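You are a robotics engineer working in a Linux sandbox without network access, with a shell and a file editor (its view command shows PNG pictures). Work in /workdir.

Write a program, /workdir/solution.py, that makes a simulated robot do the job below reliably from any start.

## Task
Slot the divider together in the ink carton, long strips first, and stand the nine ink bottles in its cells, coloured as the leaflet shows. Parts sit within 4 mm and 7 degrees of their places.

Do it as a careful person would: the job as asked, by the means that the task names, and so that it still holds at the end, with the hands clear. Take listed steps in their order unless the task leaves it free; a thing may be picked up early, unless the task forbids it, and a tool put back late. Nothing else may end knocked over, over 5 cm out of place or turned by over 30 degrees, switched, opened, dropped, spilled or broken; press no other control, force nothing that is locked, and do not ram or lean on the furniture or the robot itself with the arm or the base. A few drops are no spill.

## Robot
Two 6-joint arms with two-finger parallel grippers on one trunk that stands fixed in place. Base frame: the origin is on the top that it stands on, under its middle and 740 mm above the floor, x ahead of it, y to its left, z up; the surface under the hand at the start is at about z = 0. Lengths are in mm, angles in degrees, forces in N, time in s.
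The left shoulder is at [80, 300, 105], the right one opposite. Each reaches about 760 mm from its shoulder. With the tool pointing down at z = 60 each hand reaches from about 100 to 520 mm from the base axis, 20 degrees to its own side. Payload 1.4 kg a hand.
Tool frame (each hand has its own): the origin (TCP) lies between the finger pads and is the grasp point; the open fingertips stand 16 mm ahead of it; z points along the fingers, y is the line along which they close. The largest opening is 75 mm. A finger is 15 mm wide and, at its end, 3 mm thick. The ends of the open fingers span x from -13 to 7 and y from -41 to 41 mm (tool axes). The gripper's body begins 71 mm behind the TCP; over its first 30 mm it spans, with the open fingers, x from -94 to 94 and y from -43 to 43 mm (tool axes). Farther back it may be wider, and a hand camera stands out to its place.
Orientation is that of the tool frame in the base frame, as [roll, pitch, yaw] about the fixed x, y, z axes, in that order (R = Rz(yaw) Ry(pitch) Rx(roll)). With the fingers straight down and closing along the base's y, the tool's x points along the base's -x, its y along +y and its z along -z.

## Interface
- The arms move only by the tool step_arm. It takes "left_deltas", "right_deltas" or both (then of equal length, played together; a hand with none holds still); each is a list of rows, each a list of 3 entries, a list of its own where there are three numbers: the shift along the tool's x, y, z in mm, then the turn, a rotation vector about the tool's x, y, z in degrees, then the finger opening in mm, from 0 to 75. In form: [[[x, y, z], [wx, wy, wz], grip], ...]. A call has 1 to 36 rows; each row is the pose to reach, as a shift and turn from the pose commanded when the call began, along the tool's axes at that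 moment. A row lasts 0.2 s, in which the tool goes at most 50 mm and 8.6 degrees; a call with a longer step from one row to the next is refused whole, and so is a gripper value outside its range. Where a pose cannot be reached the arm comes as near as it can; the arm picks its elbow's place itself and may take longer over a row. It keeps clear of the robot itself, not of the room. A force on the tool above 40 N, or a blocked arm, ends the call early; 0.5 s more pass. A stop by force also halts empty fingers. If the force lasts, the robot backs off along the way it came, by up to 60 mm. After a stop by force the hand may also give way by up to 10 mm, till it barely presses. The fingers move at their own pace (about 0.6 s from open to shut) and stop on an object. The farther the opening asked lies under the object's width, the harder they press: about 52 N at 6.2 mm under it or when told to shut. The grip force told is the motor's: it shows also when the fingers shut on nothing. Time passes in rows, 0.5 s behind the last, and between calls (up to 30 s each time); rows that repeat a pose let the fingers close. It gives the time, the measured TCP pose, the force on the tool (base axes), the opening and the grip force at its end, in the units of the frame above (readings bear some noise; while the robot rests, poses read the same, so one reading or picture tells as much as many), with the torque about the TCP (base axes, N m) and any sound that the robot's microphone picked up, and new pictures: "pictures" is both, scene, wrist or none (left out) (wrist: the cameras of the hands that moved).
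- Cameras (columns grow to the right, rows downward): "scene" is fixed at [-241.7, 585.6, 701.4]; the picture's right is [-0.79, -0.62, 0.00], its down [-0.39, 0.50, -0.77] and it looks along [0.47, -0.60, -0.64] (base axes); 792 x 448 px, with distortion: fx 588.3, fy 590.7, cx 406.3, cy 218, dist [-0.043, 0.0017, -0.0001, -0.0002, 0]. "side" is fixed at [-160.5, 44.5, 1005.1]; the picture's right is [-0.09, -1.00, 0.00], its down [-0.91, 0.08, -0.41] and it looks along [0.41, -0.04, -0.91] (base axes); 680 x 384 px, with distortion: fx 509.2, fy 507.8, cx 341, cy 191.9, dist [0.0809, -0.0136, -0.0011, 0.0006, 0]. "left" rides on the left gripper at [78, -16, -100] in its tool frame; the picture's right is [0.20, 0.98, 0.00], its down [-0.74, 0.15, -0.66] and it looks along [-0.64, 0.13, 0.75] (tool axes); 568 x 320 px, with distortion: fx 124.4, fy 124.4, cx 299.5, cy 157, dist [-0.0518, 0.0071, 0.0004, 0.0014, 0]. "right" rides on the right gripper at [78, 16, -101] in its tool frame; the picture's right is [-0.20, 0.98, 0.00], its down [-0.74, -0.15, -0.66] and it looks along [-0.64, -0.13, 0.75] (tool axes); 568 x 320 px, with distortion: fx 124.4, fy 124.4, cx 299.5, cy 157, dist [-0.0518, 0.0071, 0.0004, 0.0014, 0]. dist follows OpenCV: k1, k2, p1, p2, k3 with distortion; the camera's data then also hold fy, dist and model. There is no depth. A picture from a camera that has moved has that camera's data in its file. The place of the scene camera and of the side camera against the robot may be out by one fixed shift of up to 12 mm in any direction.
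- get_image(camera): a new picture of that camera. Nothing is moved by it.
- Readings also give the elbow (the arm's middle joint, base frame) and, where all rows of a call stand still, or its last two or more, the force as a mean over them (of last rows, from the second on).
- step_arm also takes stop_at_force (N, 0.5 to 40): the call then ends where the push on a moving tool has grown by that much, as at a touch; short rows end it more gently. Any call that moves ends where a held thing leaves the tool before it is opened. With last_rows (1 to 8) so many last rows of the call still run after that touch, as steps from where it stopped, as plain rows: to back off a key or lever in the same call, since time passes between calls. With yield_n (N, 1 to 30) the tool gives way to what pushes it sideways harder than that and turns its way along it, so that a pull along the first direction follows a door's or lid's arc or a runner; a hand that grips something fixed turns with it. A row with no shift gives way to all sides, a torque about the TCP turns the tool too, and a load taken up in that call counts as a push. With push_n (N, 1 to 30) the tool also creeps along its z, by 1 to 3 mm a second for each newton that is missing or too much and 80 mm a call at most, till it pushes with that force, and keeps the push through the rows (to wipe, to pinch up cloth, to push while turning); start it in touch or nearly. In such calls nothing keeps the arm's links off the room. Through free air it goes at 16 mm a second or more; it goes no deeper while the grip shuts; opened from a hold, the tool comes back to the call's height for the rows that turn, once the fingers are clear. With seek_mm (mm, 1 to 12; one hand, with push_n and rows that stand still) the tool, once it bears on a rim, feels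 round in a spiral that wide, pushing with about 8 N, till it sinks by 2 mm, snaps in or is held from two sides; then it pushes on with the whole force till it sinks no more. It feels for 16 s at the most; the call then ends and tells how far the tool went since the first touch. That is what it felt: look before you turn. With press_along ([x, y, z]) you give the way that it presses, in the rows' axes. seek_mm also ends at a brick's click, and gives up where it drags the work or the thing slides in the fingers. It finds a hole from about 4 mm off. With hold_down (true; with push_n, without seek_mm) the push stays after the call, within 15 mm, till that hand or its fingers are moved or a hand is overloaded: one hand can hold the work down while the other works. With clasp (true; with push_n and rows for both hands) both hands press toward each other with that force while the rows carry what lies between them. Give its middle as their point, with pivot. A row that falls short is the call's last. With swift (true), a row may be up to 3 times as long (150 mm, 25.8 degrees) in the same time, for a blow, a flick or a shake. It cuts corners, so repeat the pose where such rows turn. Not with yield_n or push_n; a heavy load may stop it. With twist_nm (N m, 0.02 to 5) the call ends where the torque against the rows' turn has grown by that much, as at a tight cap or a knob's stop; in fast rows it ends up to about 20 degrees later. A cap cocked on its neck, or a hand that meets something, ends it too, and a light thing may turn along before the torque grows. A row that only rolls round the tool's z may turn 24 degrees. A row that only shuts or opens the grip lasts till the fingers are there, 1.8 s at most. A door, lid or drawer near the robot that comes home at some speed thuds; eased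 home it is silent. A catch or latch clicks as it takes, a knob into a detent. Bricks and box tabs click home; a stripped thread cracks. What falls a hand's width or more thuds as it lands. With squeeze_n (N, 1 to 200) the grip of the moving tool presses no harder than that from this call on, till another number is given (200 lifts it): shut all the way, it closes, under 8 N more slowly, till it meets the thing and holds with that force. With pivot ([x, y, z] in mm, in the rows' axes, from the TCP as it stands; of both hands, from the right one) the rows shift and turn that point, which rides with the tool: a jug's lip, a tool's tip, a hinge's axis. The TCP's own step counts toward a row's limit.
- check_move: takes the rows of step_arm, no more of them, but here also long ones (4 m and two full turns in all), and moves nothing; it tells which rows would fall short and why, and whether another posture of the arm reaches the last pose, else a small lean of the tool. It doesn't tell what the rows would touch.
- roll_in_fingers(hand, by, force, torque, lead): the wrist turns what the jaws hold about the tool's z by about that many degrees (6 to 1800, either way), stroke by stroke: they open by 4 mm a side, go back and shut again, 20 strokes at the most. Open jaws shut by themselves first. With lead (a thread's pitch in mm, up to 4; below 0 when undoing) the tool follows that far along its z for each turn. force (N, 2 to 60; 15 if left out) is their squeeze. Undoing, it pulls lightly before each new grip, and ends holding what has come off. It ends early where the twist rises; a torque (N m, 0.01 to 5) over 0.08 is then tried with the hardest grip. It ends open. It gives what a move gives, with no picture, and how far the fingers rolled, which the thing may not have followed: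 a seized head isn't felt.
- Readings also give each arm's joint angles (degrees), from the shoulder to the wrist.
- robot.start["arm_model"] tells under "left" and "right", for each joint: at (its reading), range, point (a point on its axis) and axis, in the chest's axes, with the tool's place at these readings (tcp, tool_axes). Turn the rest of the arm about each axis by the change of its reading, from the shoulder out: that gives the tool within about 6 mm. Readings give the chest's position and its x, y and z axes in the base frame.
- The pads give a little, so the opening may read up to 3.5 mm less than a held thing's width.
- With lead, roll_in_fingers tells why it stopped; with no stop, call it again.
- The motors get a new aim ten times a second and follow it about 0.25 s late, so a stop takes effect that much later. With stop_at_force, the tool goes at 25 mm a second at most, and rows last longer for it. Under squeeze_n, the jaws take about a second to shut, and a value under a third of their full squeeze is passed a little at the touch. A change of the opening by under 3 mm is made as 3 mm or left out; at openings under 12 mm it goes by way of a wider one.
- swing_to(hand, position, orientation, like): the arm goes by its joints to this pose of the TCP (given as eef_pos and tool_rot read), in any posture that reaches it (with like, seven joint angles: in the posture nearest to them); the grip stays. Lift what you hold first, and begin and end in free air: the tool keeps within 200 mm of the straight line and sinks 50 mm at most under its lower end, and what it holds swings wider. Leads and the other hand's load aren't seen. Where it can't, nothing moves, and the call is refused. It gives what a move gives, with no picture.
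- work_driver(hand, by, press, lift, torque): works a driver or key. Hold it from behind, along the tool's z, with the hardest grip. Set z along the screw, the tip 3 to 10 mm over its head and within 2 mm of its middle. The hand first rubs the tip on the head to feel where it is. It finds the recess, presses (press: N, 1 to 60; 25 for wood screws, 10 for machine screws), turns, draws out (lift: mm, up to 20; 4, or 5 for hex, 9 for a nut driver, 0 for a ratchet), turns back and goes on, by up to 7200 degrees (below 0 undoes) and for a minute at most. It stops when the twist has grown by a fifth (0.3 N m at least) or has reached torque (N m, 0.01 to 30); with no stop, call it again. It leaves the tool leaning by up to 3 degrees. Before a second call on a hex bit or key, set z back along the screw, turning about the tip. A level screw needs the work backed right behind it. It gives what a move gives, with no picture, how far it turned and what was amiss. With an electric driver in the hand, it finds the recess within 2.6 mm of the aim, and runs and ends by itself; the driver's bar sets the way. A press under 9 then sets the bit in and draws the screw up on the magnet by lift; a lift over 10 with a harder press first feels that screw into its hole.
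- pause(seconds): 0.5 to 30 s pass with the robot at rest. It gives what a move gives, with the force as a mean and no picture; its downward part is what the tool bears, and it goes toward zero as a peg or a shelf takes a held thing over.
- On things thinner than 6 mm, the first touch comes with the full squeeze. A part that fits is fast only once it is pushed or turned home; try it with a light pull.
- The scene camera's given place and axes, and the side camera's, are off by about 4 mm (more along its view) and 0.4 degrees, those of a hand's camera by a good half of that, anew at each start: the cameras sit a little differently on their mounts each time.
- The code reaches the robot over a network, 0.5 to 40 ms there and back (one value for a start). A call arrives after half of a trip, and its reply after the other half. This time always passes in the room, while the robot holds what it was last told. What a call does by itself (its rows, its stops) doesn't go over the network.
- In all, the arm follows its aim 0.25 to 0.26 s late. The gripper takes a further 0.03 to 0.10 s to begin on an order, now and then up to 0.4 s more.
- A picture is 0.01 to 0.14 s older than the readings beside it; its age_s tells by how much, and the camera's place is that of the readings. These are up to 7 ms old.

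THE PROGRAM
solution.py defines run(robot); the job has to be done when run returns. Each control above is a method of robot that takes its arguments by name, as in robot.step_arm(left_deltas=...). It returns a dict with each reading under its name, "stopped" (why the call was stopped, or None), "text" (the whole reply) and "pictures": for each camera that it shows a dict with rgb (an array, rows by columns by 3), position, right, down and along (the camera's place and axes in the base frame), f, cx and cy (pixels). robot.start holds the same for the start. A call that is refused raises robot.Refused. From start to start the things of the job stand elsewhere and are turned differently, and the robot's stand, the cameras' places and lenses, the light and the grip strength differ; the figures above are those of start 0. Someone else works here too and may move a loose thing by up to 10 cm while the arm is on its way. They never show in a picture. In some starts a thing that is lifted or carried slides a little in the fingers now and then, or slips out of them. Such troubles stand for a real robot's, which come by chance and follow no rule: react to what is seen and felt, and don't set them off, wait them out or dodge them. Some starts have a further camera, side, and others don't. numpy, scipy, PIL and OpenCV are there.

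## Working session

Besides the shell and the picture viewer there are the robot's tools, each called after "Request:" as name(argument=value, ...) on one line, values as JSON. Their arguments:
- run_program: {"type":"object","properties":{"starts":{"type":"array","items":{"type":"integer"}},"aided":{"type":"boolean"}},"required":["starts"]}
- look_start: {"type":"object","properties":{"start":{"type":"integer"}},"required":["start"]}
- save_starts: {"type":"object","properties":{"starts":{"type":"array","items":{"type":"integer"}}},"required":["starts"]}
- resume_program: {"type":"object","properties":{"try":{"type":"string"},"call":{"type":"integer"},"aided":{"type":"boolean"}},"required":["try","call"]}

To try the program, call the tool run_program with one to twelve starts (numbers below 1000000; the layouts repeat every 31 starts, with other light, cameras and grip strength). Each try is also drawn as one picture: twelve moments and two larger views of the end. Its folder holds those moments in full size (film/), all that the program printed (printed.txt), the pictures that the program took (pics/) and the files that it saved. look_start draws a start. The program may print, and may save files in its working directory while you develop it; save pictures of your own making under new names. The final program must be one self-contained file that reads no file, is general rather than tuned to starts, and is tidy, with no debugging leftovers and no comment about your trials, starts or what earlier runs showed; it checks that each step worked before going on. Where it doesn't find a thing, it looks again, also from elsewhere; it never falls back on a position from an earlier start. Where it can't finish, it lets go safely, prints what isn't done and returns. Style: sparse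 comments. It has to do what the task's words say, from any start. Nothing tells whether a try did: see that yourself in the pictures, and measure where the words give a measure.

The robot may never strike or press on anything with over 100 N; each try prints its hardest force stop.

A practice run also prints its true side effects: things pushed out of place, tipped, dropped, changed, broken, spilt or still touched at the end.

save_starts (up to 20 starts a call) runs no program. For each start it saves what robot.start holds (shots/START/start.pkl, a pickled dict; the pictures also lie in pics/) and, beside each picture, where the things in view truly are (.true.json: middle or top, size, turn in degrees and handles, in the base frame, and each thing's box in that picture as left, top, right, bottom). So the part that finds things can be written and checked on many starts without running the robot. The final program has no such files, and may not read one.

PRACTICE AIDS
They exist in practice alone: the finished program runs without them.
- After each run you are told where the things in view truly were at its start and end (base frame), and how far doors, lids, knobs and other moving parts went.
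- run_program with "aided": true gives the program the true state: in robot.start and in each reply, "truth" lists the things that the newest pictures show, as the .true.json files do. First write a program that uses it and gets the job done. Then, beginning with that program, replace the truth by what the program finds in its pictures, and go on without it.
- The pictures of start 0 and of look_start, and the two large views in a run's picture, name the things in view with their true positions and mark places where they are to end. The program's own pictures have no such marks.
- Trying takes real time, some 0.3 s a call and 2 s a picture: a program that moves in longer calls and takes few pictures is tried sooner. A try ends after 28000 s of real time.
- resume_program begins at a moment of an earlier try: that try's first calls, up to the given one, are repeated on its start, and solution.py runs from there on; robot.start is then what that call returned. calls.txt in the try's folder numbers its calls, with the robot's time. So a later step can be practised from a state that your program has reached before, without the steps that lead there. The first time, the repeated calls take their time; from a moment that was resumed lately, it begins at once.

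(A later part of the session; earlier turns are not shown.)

View /workdir/runs/033_start254/film.png

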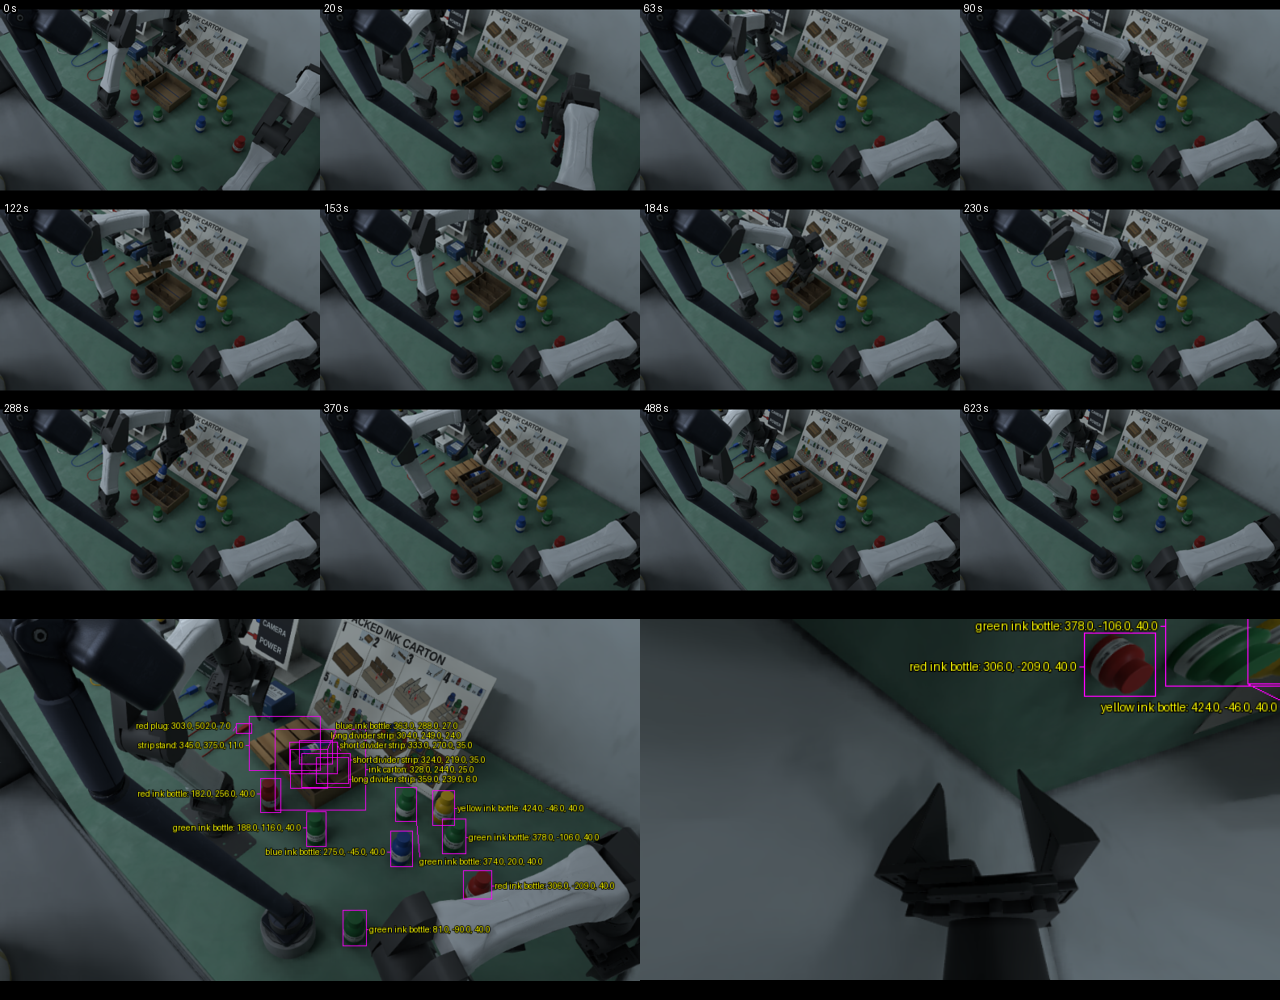

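View /workdir/runs/033_start255/film.png

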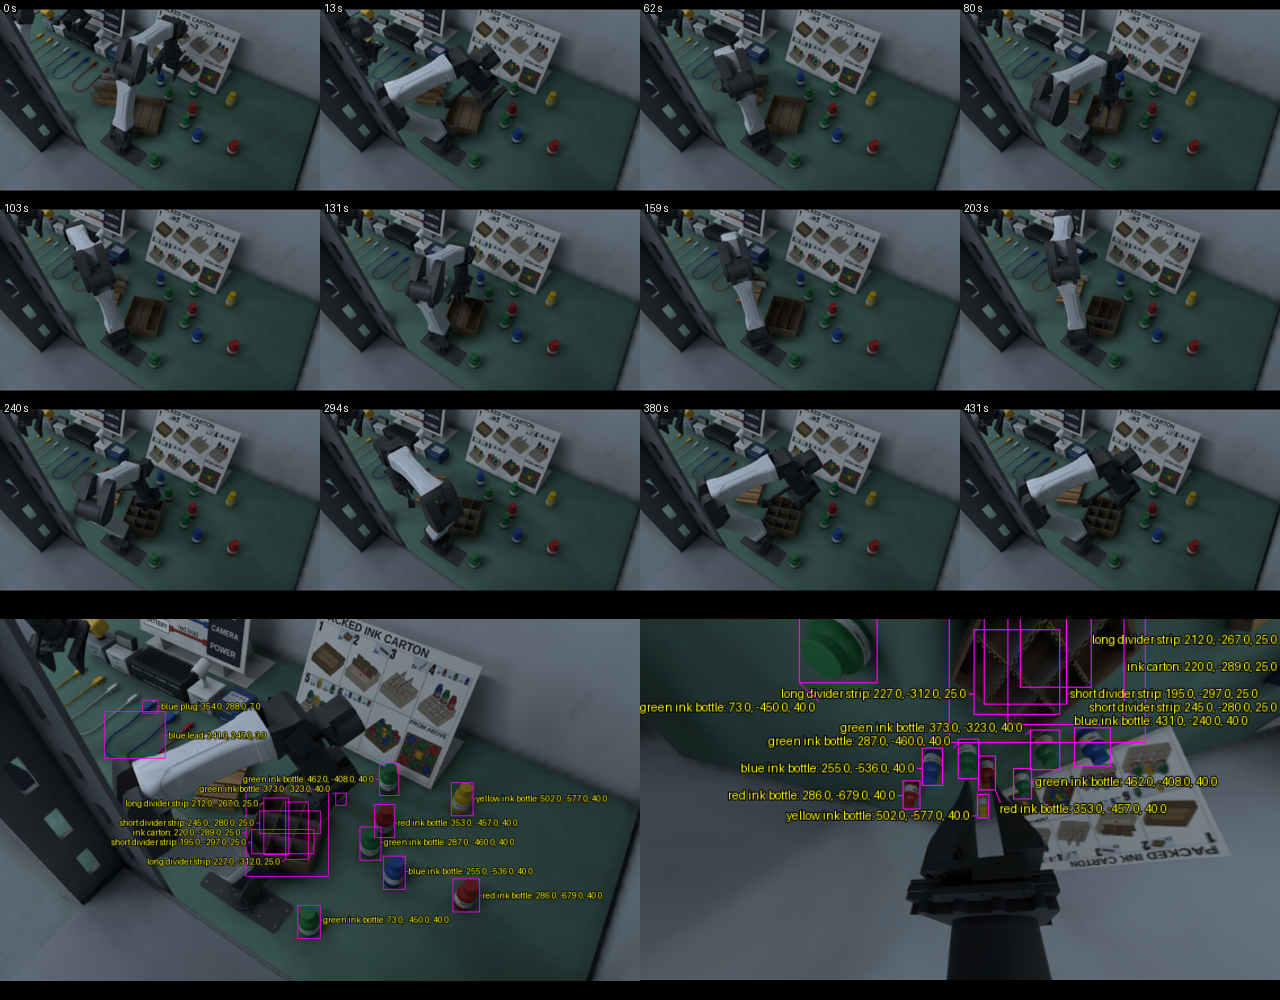

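```bash
cd /workdir; cp solution.py dev/solution_v2.py; ls runs/033_start254 runs/033_start254/pics | head -60; head -c 1500 runs/033_start254/calls.txt; cat dev/wrap.py; cat dev/see.py; cat dev/mk.sh
```

```text
runs/033_start254:
calls.txt
film
film.png
pics
printed.txt
solution.py

runs/033_start254/pics:
000_left.json
000_left.png
000_right.json
000_right.png
000_scene.json
000_scene.png
000_side.json
000_side.png
006_scene.json
006_scene.png
007_side.json
007_side.png
008_left.json
008_left.png
009_right.json
009_right.png
011_left.json
011_left.png
014_left.json
014_left.png
018_right.json
018_right.png
020_right.json
020_right.png
025_left.json
025_left.png
027_left.json
027_left.png
029_left.json
029_left.png
034_left.json
034_left.png
041_left.json
041_left.png
044_left.json
044_left.png
046_left.json
046_left.png
051_left.json
051_left.png
053_left.json
053_left.png
055_left.json
055_left.png
061_left.json
061_left.png
065_left.json
065_left.png
067_left.json
067_left.png
070_left.json
1 0.9 s swing_to
2 1.6 s swing_to
3 4.5 s step_arm
4 7.5 s step_arm
5 7.5 s get_image
6 7.5 s get_image
7 7.6 s get_image
8 7.6 s get_image
9 10.5 s step_arm
10 10.5 s get_image
11 13.1 s step_arm
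12 13.1 s get_image
13 17.5 s step_arm
14 20.2 s step_arm
15 20.2 s get_image
16 22.8 s step_arm
17 22.8 s get_image
18 27.0 s step_arm
19 52.0 s step_arm
20 52.1 s get_image
21 54.5 s step_arm
22 54.6 s get_image
23 56.4 s step_arm
24 56.4 s get_image
25 57.5 s step_arm
26 58.4 s step_arm
27 61.2 s step_arm
28 61.3 s get_image
29 63.3 s step_arm
30 65.2 s step_arm
31 70.3 s step_arm
32 73.7 s step_arm
33 73.7 s get_image
34 76.3 s step_arm
35 76.3 s get_image
36 78.7 s step_arm
37 78.7 s get_image
38 80.0 s step_arm
39 80.7 s step_arm
40 83.8 s step_arm
41 83.8 s get_image
42 87.4 s step_arm
43 87.4 s get_image
44 88.8 s step_arm
45 88.8 s get_image
46 90.2 s step_arm
47 91.3 s step_arm
48 93.2 s step_arm
49 95.2 s step_arm
50 95.2 s get_image
51 102.3 s step_arm
52 104.6 s step_arm
53 104.6 s get_image
54 107.0 s step_arm
55 107.0 s get_image
56 108.8 s step_arm
57 108.8 s get_image
58 109.9 s step_arm
59 112.6 s step_arm
60 112.6 s get_image
61 114.6 s step_arm
62 116.7 s step_arm
63 121.8 s step_arm
64 124.5 s step_arm
65 124.5 s get_image
66 127.3 s step_arm
67 127.3 s get_image
68 129.7 s step_arm
69 129.8 s get_image
70 133.3 s step_arm
71 133.3 s get_image
72 136.9 s step_arm
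73 136.9 s get_image
74 138.3 s step_arm
75 138.3 s get_image
76 139.7 s step_arm
77 140.8 s step_ar"""Development wrapper: logs what the job does."""
import lib,pickle,time,os,traceback
from lib import *
DROP=[None]; CFG={}; T0=time.time(); N=[0]; MOVES=[]; VIEWS=[]; TRUTH=[None]; FITS=[]
F=open('trace.txt','w',buffering=1)
def P(*a): print('%4.0f'%(time.time()-T0),*a,file=F)
class Spy:
    def __init__(s,robot,noside=False):
        s._r=robot; s.start=dict(robot.start); s.Refused=robot.Refused; s.n=0
        if noside: s.start['pictures']={k:v for k,v in robot.start['pictures'].items() if k!='side'}
    def __getattr__(s,k):
        f=getattr(s._r,k)
        def g(**kw):
            if k=='step_arm' and DROP[0] is not None:
                key=[x for x in kw if x.endswith('_deltas')][0]; rows=kw[key]
                if DROP[0]<len(rows)*0.2:
                    i=max(int(DROP[0]/0.2),0); DROP[0]=None
                    rows=[[a,b,50.0 if j>=i else c] for j,(a,b,c) in enumerate(rows[:i+2])]
                    f(**{**kw,key:rows}); r=dict(f(**{key:[[[0,0,0],[0,0,0],0.0]]},pictures='none')); s.n+=2; s.reply=r
                    r['stopped']='FORCED: the held thing left the tool'; P('   call',s.n,'STOPPED',r['stopped']); return r
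                DROP[0]-=len(rows)*0.2+0.5
            r=f(**kw); s.n+=1; s.reply=r
            if r.get('truth'): TRUTH[0]=r['truth']
            if r.get('stopped'): P('   call',s.n,'STOPPED',r['stopped'])
            for line in r['text'].split('\n'):
                if 'sound' in line or 'heard' in line: P('   call',s.n,line)
            return r
        return g
def hook(cls,name,after=None,before=None):
    f=getattr(cls,name)
    def g(self,*a,**k):
        if before: before(self,*a,**k)
        try: r=f(self,*a,**k)
        except Failed as e:
            pass
            raise
        if after: after(self,r,*a,**k)
        return r
    setattr(cls,name,g)
def fmt(v): return ' '.join('%.1f'%x for x in v)
def force(arm):
    r=arm.robot.reply; return np.array(r.get(arm.name+'_wrist_force',[0,0,0]))
def after_follow(arm,r,path,pace,learn=False,**k):
    MOVES.append((arm.name,*arm.log,arm.aim.copy(),arm.joints.copy(),arm.posture,arm.lag.copy(),force(arm),pace))
    e=between(arm.tool(arm.log[1]),arm.frame); R=arm.frame[:3,:3]
    P('      go#%d rows %d err %s | %s F %s'%(arm.robot.n,arm.log[4],fmt(R@e[:3]),fmt(np.degrees(arm.posture-arm.log[1])),fmt(force(arm))))
hook(Arm,'follow',after_follow)
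hook(Arm,'steer',lambda s,r,goal,carried,tol,**k:P('    steer %.1f'%r,fmt(show6(between(goal,s.frame@carried)))))
hook(Arm,'set_grip',lambda s,r,*a,**k:P('    grip',a,s.opening))
def after_scene_look(sc,view,eye):
    N[0]+=1; view.n=N[0]; VIEWS.append((view.n,view.eye.name,view.rgb.astype(np.uint8),view.focal,view.centre,view.dist,view.frame.copy(),TRUTH[0]))
hook(Scene,'look',after_scene_look)
def keep(view,tag,model,frame,extra=None):
    FITS.append((view.n,tag,model,frame,list(view.in_front),extra))
def after_look(job,view):
    if job.held and job.tracker is not CFG.get('tracker'):
        CFG['tracker']=job.tracker; DROP[0]=None
        if CFG['rng'].random()<CFG.get('drops' if job.held.width>CARD else 'strip_drops',0) and CFG.get('most',9)>0:
            CFG['most']=CFG.get('most',9)-1; DROP[0]=CFG['rng'].uniform(*CFG.get('when',(1.0,7.0))); P('DROP in %.1f s'%DROP[0])
    if job.held:
        m,c,fr,fro=job.last; d=show6(between(c,job.arm.mount@fr))
        P('  pic %d held %.2f'%(view.n,m),fmt(d),'w',job.arm.opening,'SLID' if abs(d).max()>2.5 or m<0.6 else '')
        front=view.in_front; view.in_front=fro; keep(view,'held',job.held.model,fr,inverse(job.arm.mount)@c); view.in_front=front
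    else: keep(view,'none',Model(),np.eye(4)) if 0 else None
hook(Job,'look',after_look)
def after_locate(job,view,thing,*a,**k):
    r=job.out
    f,s=job.scene.last
    rel=fmt(show6(between(thing.frame,job.arm.frame@job.carried)))
    if TRUTH[0] and thing.name=='carton':
        c=[t for t in TRUTH[0] if t['name']=='ink carton']; o=[t for t in TRUTH[0] if 'divider' in t['name'] or 'bottle' in t['name']]
        if c and o:
            C=on_table(*c[0]['centre'][:2],thing.value[2]+wrapped(c[0]['yaw']*DEG-thing.value[2],np.pi))
            mid=apply(inverse(thing.frame)@job.arm.frame@job.carried,[0,0,39.5*(job.held is not None and job.held.width>CARD)])
            t=min(o,key=lambda t:np.linalg.norm(apply(inverse(C),t['centre'])-mid))
            if job.held: rel+=' | true-est '+fmt(apply(inverse(C),t['centre'])-mid)+' tilt %d'%t['tilt']
            else: rel=' '.join('%s(%s)%d'%(t['name'][0],fmt(apply(inverse(C),t['centre'])),t['tilt']) for t in o if (abs(apply(inverse(C),t['centre']))<90).all() and ('divider' in t['name'] or t['tilt']>2 or t['centre'][2]>44))
    P('  pic %d %s out %.1f sup %.2f n %d surp %.0f at'%(view.n,thing.name,r,f.support,f.count,s),fmt(thing.value*[1,1,1/DEG,1,1/DEG][:len(thing.value)]),'| rel',rel)
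    job.scene.prepare(view,thing); keep(view,thing.name,thing.model,f.frame)
hook(Job,'check',after_locate)
def after_plan(job,p,kind,*a):
    c=inverse(p.carried)
    P('PLAN',kind.name.split()[0],type(p.part.kind).__name__[6:],'call',job.scene.robot.n,p.arm.name,'cost %.1f tilt %.0f x %.0f'%(p.cost,np.degrees(np.arctan2(c[0,2],-c[2,2])),c[0,3]),'pick %.0f place %.0f'%(yaw_of(p.pick.frames[0])/DEG,yaw_of(p.place.frames[0])/DEG),*(['way',p.place.entry.way.round(),'angle %.0f'%(p.place.entry.angle/DEG)] if p.place.entry else ['ASIDE',p.place.holder.value.round(1)]),type(p.part.holder).__name__,p.part.holder.value.round(1))
hook(Job,'choose',after_plan)
lib.NOTE=lambda t:P('NOTE',t)
hook(Strip,'astray',lambda k,r,view,frame:P('CHECK',r is not None,'pic',view.n,'%.2f'%zigzag(view,k.span,frame)[0],'off',r))
def after_shows(k,r,view,frame):
    f=fit(view,k.model,frame,np.diag(limits((3,2,4),(1,1,0.01))**2)); P('CHECK',r is not None,'pic',view.n,'%.2f'%f.support,f.count,fmt(between(frame,f.frame)[:3]),'off',r is not None and fmt(r[:2]))
hook(Bottle,'astray',after_shows)
hook(Job,'centre',before=lambda job,k,seat,off:P('NOTE centre',fmt(off)))
def after_survey(job,r,*a):
    sc=job.scene
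    P('SURVEY',sc.carton.value*[1,1,1/DEG],sc.stand.value*[1,1,1/DEG],sc.leaflet[:2,3],[(''.join(c[0] for c in k),round(float(v),1)) for k,v in sc.charts.items()],' '.join('%s%d(%.0f,%.0f%s)%.2f'%(b.name[0],b.votes,*b.value[:2],'' if b.round else ',LYING %.0f'%(b.value[2]/DEG),b.score) for b in sc.bottles))
    if sc.upset:
        T={}
        for v in VIEWS[-len(sc.views):]:
            for t in v[-1] or []:
                if 'bottle' in t['name'] and (t['tilt']>3 or t['centre'][2]>45): T[(t['name'][0],*np.round(t['centre'][:2],-1))]=t
        P('TRUE fallen',*['%s(%s)t%d'%(t['name'][0],fmt(t['centre']),t['tilt']) for t in T.values()])
hook(Job,'survey',after_survey)
def dump(job,*a,**k):
    import copy
    sc=job.scene
    STATES.append((N[0],sc.robot.n,dict(arms=[(a.value,a.mount.copy(),a.joints,a.play) for a in sc.arms],things=[(t.name,t.value,t.score) for t in sc.things],views=[v.n for v in sc.views],cams=[c.value for c in sc.cameras],leaflet=sc.leaflet,slots=list(job.slots),strips=len(job.strips),bottles=len(sc.carton.contents)//2,arm=job.arm and job.arm.name,drift=job.drift.copy())))
STATES=[]
hook(Job,'choose',before=dump)
hook(Job,'depths',lambda job,r,*a:P('    depths',fmt(r)))
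hook(Scene,'fallen',lambda sc,r,view,ink,place:r and P('      fallen? pic',view.n,ink,fmt(r.value*[1,1,1/DEG,1,1/DEG]),'%.2f'%r.score))
hook(Job,'settle',lambda job,r,*a:P('    settled',fmt(r)))
hook(Job,'lower',lambda job,r,*a:P('    lowered to',fmt((job.arm.frame@job.carried)[:3,3])))
_goals=Job.goals
def goals(job,kind,target):
    G=_goals(job,kind,target)
    if CFG.get('drag',0)>0 and len(G)>1 and job.parts(G[2][0]) and not job.held:
        CFG['drag']-=1; return G[2:3]+G
    return G
Job.goals=goals
def report():
    T=TRUTH[0] and [v[-1] for v in VIEWS if v[-1] and any(t['name']=='ink carton' for t in v[-1])]
    if not T: return
    T=T[-1]; c=[t for t in T if t['name']=='ink carton'][0]; C=on_table(*c['centre'][:2],c['yaw']*DEG); out=[]
    for key,places in (('long',[s[:3,3] for s in STRIP_SEATS[:2]]),('short',[s[:3,3] for s in STRIP_SEATS[2:]]),('bottle',[s[:3,3]+39.5*EZ for s in CELLS])):
        e=[(min(np.linalg.norm(apply(inverse(C),t['centre'])-p) for p in places),t['tilt']) for t in T if key in t['name']]
        if e: out.append('%s %d: %.1f mm %d deg'%(key,len(e),*np.max(e,0)))
    print('worst',' | '.join(out)); P('WORST',*out)
def main(robot,body=None,noside=False,**cfg):
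    CFG.update(cfg,rng=np.random.default_rng(int(np.asarray(robot.start['pictures']['scene']['rgb'],int).sum())))
    spy=Spy(robot,noside)
    try: (body or lib.run)(spy)
    except Exception: P(traceback.format_exc()); print(traceback.format_exc().strip().split('\n')[-1][:200])
    finally:
        report()
        pickle.dump(STATES,open('states.pkl','wb')); pickle.dump(MOVES,open('moves.pkl','wb'))
        FITS[:]=[(n,t,(m.__class__.__name__,m.solids[0].hue,getattr(m,'lines',None),[tuple(s) for s in m.solids]),fr,[tuple(s) for s in fs],e) for n,t,m,fr,fs,e in FITS]
        pickle.dump((VIEWS,FITS),open('views.pkl','wb')); P('END'); print('real time %.0f s, %d pictures'%(time.time()-T0,N[0]))
def strips_only(robot,count=4):
    job=Job(robot); scene=job.scene
    try:
        for (size,_),seat in list(zip(STAND_SLOTS,STRIP_SEATS))[:count]:
            job.put(Strip(size),seat); job.strips.append((size,seat)); scene.carton.model=carton_model(job.strips)
    except Stuck as e: print('FAILED',e)
    job.clear_away()
# see.py run ncols scale crop pic[h]...   (h: only the held model; r: raw)
from lib import *
import pickle,sys,glob
def load_run(run):
    d=sorted(glob.glob('/workdir/runs/'+run+'*'))[0]
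    V,FT=pickle.load(open(d+'/views.pkl','rb')); views={}; fits=[]
    for n,name,rgb,focal,centre,dist,frame,truth in V:
        v=View(dict(rgb=rgb,f=focal[0],fy=focal[1],cx=centre[0]+.5,cy=centre[1]+.5,dist=dist,right=frame[:3,0],down=frame[:3,1],along=frame[:3,2],position=frame[:3,3])); v.truth=truth; v.name=name; views[n]=v
    for n,tag,(cls,hue,lines,solids),fr,front,extra in FT:
        if cls=='BottleModel': m=BOTTLES[hue]
        else: m=Model(); m.lines=lines; m.solids=[Solid(*s) for s in solids]
        fits.append((n,tag,m,fr,[Solid(*s) for s in front],extra))
    return views,fits
if __name__=='__main__':
    views,fits=load_run(sys.argv[1]); ims=[]; crop=tuple(map(int,sys.argv[4].split(',')))
    for a in sys.argv[5:]:
        n=int(a.rstrip('hrt')); v=views[n]; items=[]
        for k,tag,m,fr,front,e in fits:
            if k==n and a[-1]!='r' and (tag=='held')==(a[-1]=='h'): v.in_front=front; items.append((m,fr))
        ims.append(overlay(v,items,crop,float(sys.argv[3]),a))
    sheet(ims,int(sys.argv[2]))
#!/bin/bash
# mk.sh 'args'  -> dev wrapper as solution.py
printf "import sys\nsys.path.insert(0,'/workdir/dev')\nimport wrap\ndef run(robot):\n    wrap.main(robot,%s)\n" "$1" > /workdir/solution.py
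```

```bash
cd /workdir/runs/033_start254; ls pics/*.png | xargs -n1 basename | tr '\n' ' '; echo; cat calls.txt | sed -n 76,215p | awk '{printf "%s:%s:%s ", $1,$2,substr($4,1,1)}'; cat > /tmp/mont.py <<'E'
import sys,cv2,numpy as np,glob
run=glob.glob('/workdir/runs/'+sys.argv[1]+'*')[0]; nc=int(sys.argv[2]); sc=float(sys.argv[3]); x0,y0,x1,y1=map(int,sys.argv[4].split(','))
ims=[]
for a in sys.argv[5:]:
    f=glob.glob(run+'/pics/%03d_*.png'%int(a))[0]; im=cv2.imread(f)[y0:y1,x0:x1].astype(np.float32)
    im=np.clip(im*200/np.percentile(im,97),0,255).astype(np.uint8)
    im=cv2.resize(im,None,fx=sc,fy=sc,interpolation=cv2.INTER_CUBIC); cv2.putText(im,a,(4,16),0,0.6,(0,255,255),2); ims.append(im)
while len(ims)%nc: ims.append(ims[0]*0)
cv2.imwrite('/tmp/m.png',np.vstack([np.hstack(ims[i:i+nc]) for i in range(0,len(ims),nc)]))
E
```

```text
000_left.png 000_right.png 000_scene.png 000_side.png 006_scene.png 007_side.png 008_left.png 009_right.png 011_left.png 014_left.png 018_right.png 020_right.png 025_left.png 027_left.png 029_left.png 034_left.png 041_left.png 044_left.png 046_left.png 051_left.png 053_left.png 055_left.png 061_left.png 065_left.png 067_left.png 070_left.png 073_left.png 080_left.png 082_left.png 085_left.png 087_left.png 090_left.png 092_left.png 098_left.png 099_left.png 103_left.png 105_left.png 107_left.png 111_left.png 115_left.png 118_left.png 123_left.png 125_left.png 128_left.png 130_left.png 135_left.png 136_left.png 138_left.png 140_left.png 142_left.png 145_left.png 148_left.png 153_left.png 155_left.png 157_left.png 159_left.png 161_left.png 164_left.png 169_left.png 172_left.png 174_left.png 176_left.png 179_left.png 184_left.png 186_left.png 191_left.png 193_left.png 201_left.png 203_left.png 208_left.png 214_left.png 217_left.png 222_left.png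 224_left.png 229_left.png 231_left.png 236_left.png 241_left.png 243_left.png 250_left.png 252_left.png 254_left.png 260_left.png 262_left.png 268_left.png 274_left.png 276_left.png 279_left.png 284_right.png 289_scene.png 290_side.png 291_left.png 292_right.png 294_left.png 296_left.png 299_right.png 301_right.png 303_right.png 307_right.png 312_scene.png 313_side.png 314_left.png 315_right.png 317_left.png 319_left.png 322_right.png 324_right.png 326_right.png 330_right.png 335_scene.png 336_side.png 337_left.png 338_right.png 340_left.png 342_left.png 345_right.png 347_right.png 349_right.png 353_right.png 
76:139.7:s 77:140.8:s 78:142.8:s 79:144.7:s 80:144.7:g 81:144.9:g 82:152.7:s 83:155.0:s 84:155.1:g 85:157.3:s 86:157.3:g 87:159.0:s 88:159.0:g 89:160.1:s 90:162.9:s 91:162.9:g 92:165.0:s 93:166.9:s 94:171.2:s 95:171.2:g 96:174.3:s 97:174.4:g 98:175.5:s 99:176.2:s 100:178.2:s 101:178.9:s 102:178.9:g 103:182.3:s 104:182.3:g 105:184.5:s 106:184.5:g 107:187.8:s 108:187.8:g 109:189.1:s 110:190.3:s 111:192.2:s 112:194.1:s 113:194.1:g 114:194.3:g 115:194.5:g 116:200.8:s 117:200.8:g 118:203.0:s 119:203.0:g 120:204.7:s 121:204.7:g 122:205.8:s 123:208.3:s 124:208.3:g 125:210.3:s 126:212.2:s 127:216.2:s 128:216.2:g 129:219.1:s 130:219.1:g 131:221.4:s 132:221.5:g 133:225.0:s 134:225.0:g 135:227.2:s 136:227.2:g 137:230.4:s 138:230.4:g 139:231.8:s 140:232.9:s 141:234.8:s 142:236.8:s 143:236.8:g 144:242.6:s 145:242.6:g 146:245.8:s 147:245.8:g 148:247.5:s 149:247.5:g 150:248.6:s 151:250.2:s 152:250.2:g 153:252.0:s 154:253.9:s 155:257.5:s 156:257.5:g 157:260.2:s 158:260.3:g 159:261.2:s 160:263.0:s 161:263.9:s 162:264.8:s 163:264.8:g 164:266.8:s 165:266.8:g 166:267.7:s 167:268.5:s 168:269.2:s 169:270.7:s 170:271.6:s 171:272.4:s 172:272.4:g 173:273.6:s 174:273.6:g 175:274.5:s 176:276.3:s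 177:277.2:s 178:278.1:s 179:278.1:g 180:280.1:s 181:281.6:p 182:283.3:s 183:284.3:s 184:285.3:s 185:285.3:g 186:288.1:s 187:288.1:g 188:289.2:s 189:290.9:s 190:291.6:s 191:292.4:s 192:292.4:g 193:293.5:s 194:293.5:g 195:294.5:s 196:296.0:s 197:297.0:s 198:297.9:s 199:297.9:g 200:299.1:s 201:299.1:g 202:300.0:s 203:301.7:s 204:302.5:s 205:303.2:s 206:303.2:g 207:304.2:s 208:305.0:s 209:309.4:s 210:309.4:g 211:313.5:s 212:313.5:g 213:315.4:s 214:316.3:s 215:317.8:s 
```

```bash
cd /workdir/dev; python /tmp/mont.py 033_start254 4 1.3 160,0,440,230 41 44 46 51 53 55 61 65 70 73 80 82 85 87 90 92 98 99 103 105
```

```text
(no output)
```

View /tmp/m.png

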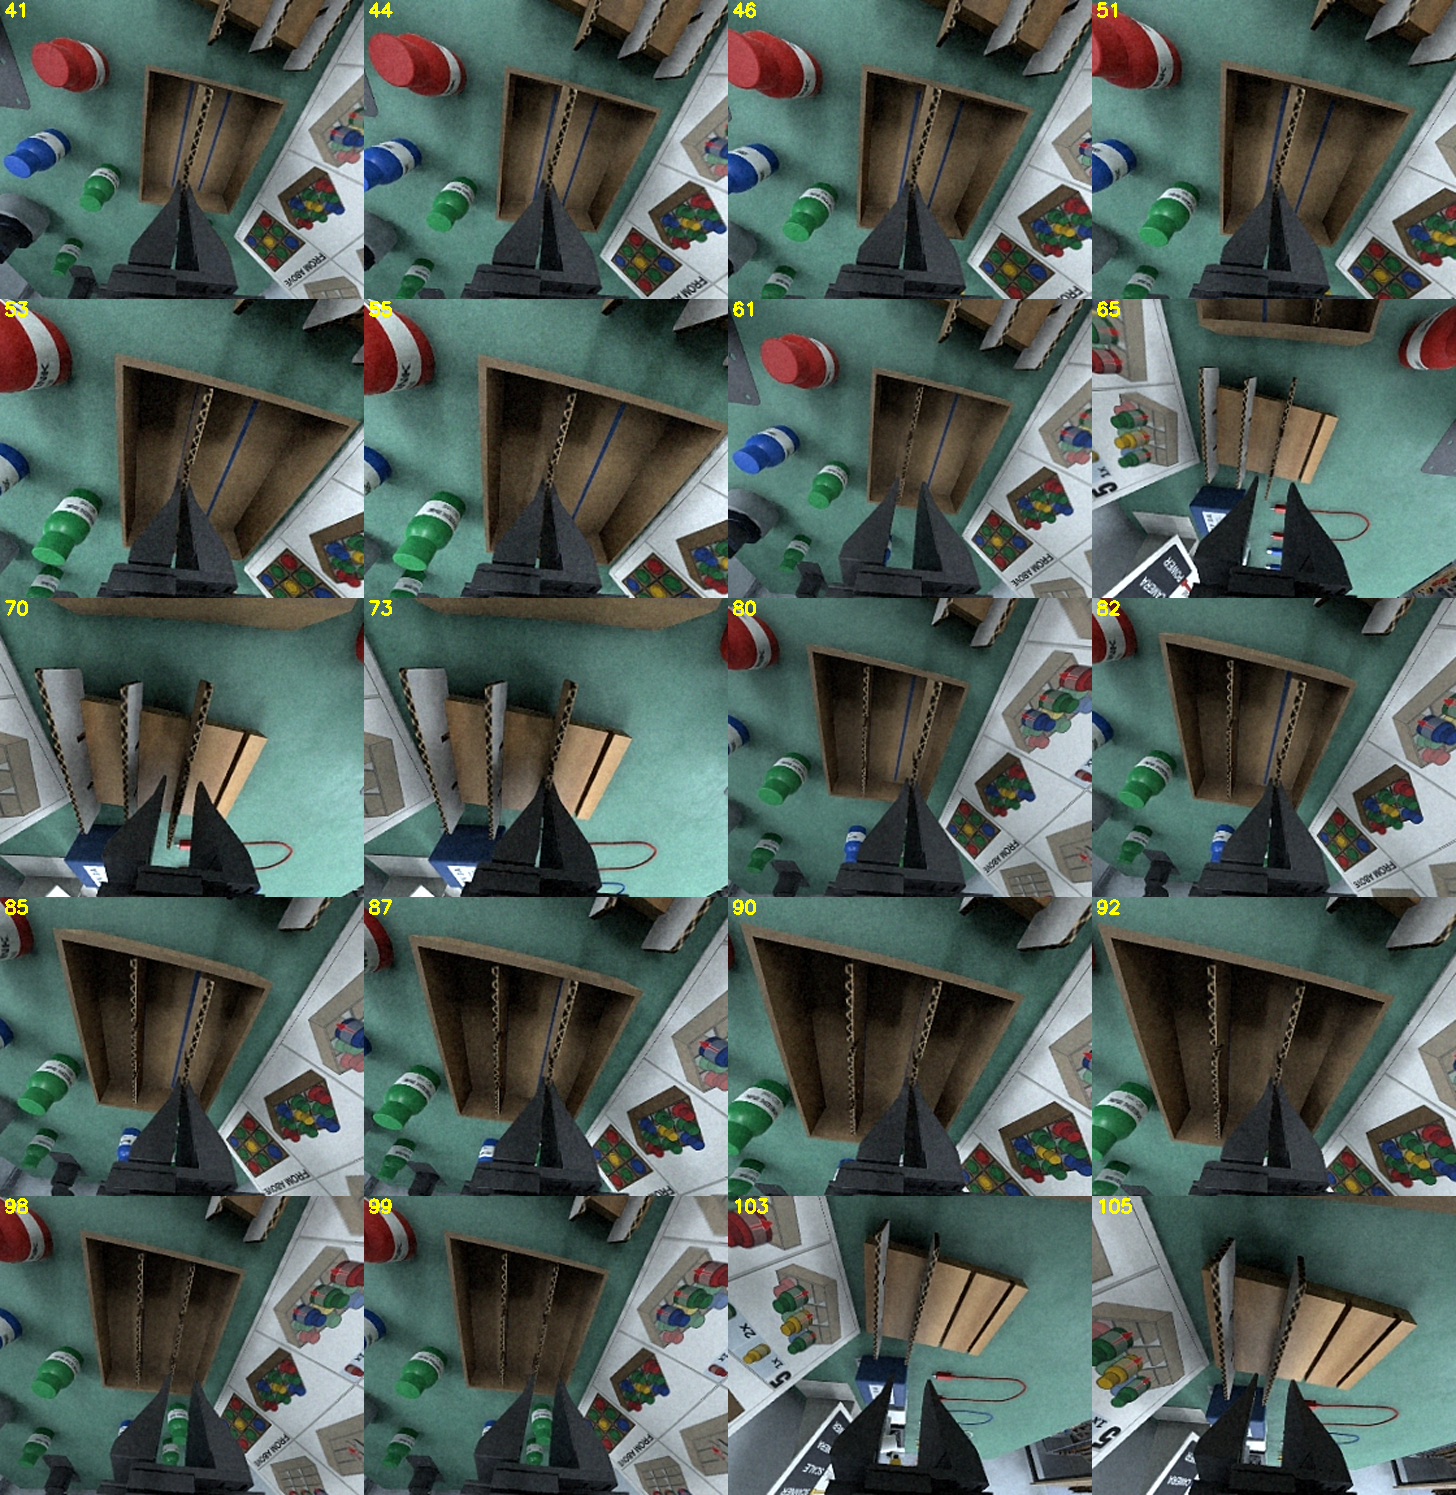

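```bash
cd /workdir/dev; python /tmp/mont.py 033_start254 4 1.3 160,0,440,230 115 118 123 125 128 130 135 148 153 155 157 159 161 164 169 184 186 191 193 201
```

```text
(no output)
```

View /tmp/m.png

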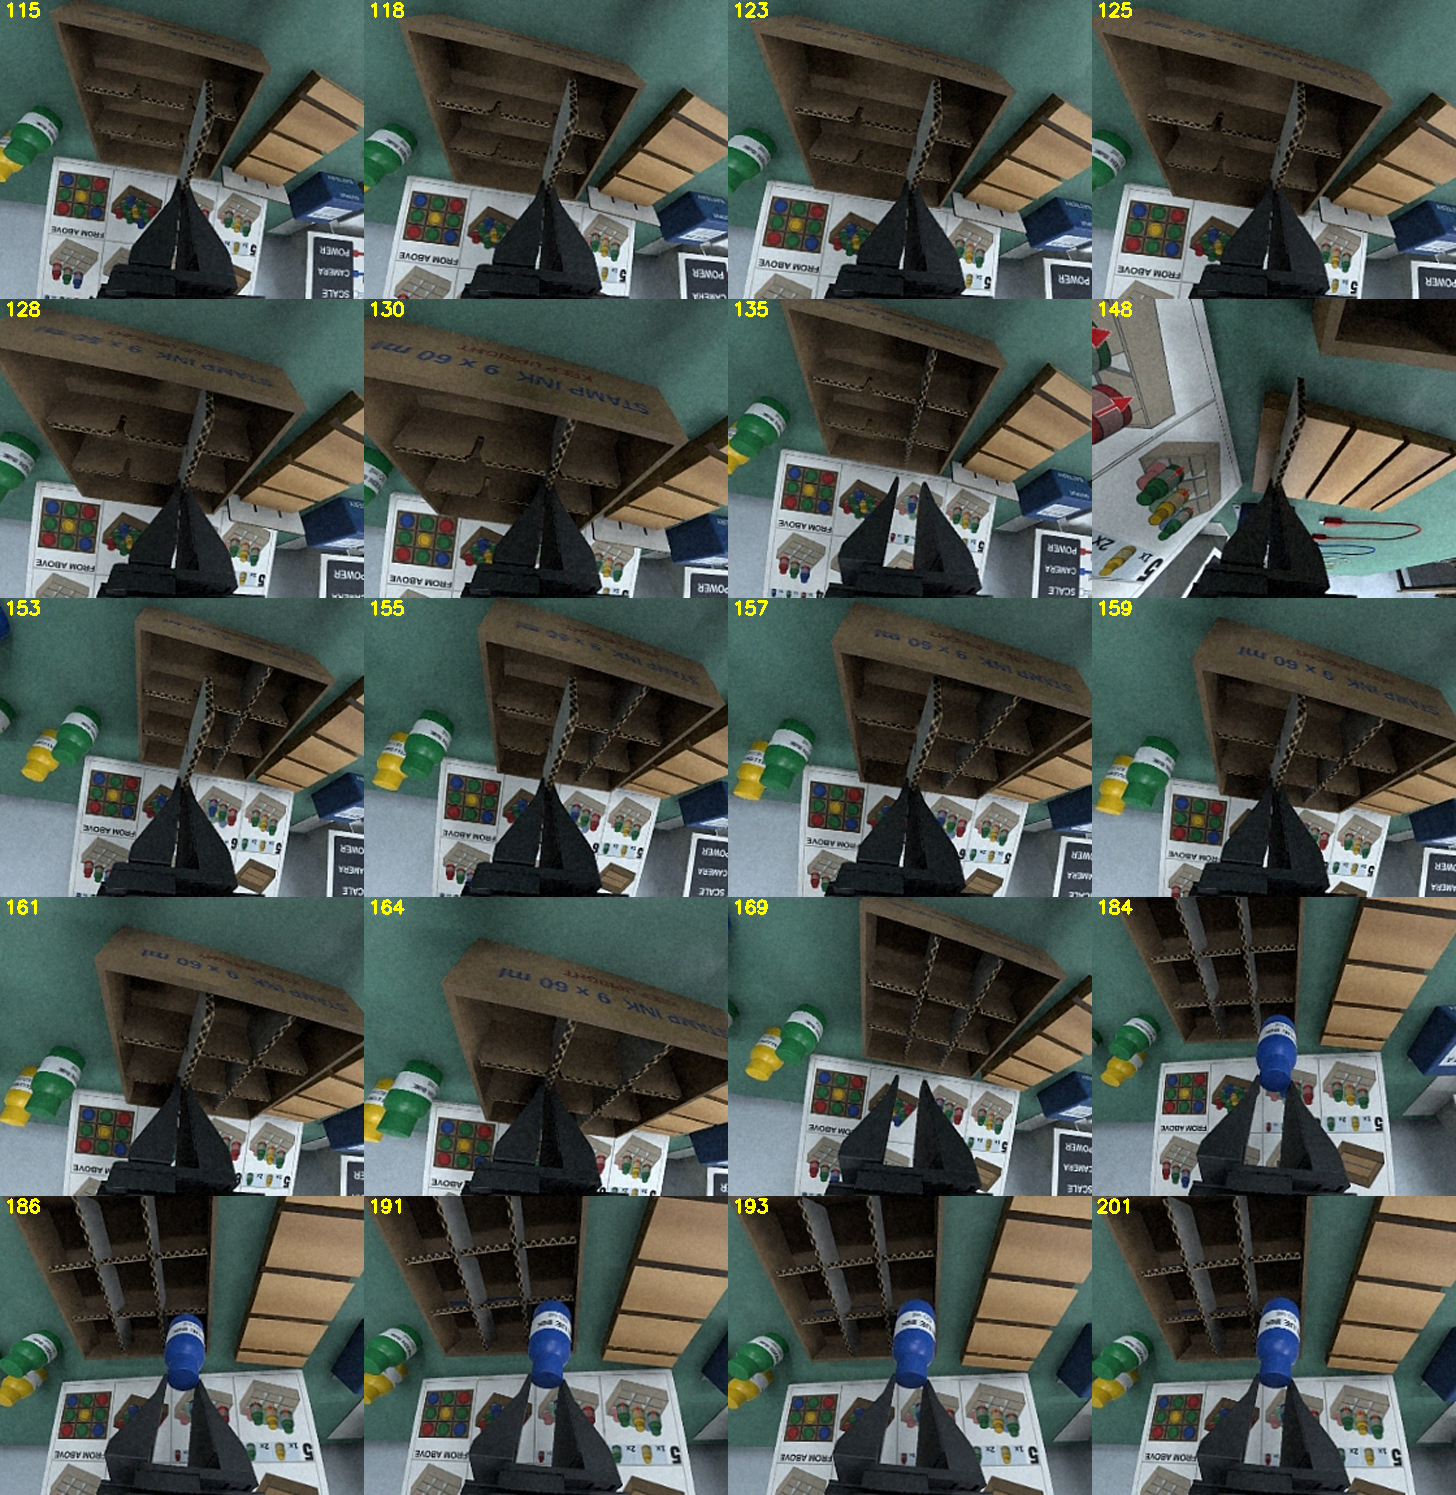

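```bash
cd /workdir/dev; python /tmp/mont.py 033_start254 4 1.5 180,0,420,220 172 174 176 179 184 186 191 193 201 203 208 214 217 222 224 229 231 236 241 243
```

```text
(no output)
```

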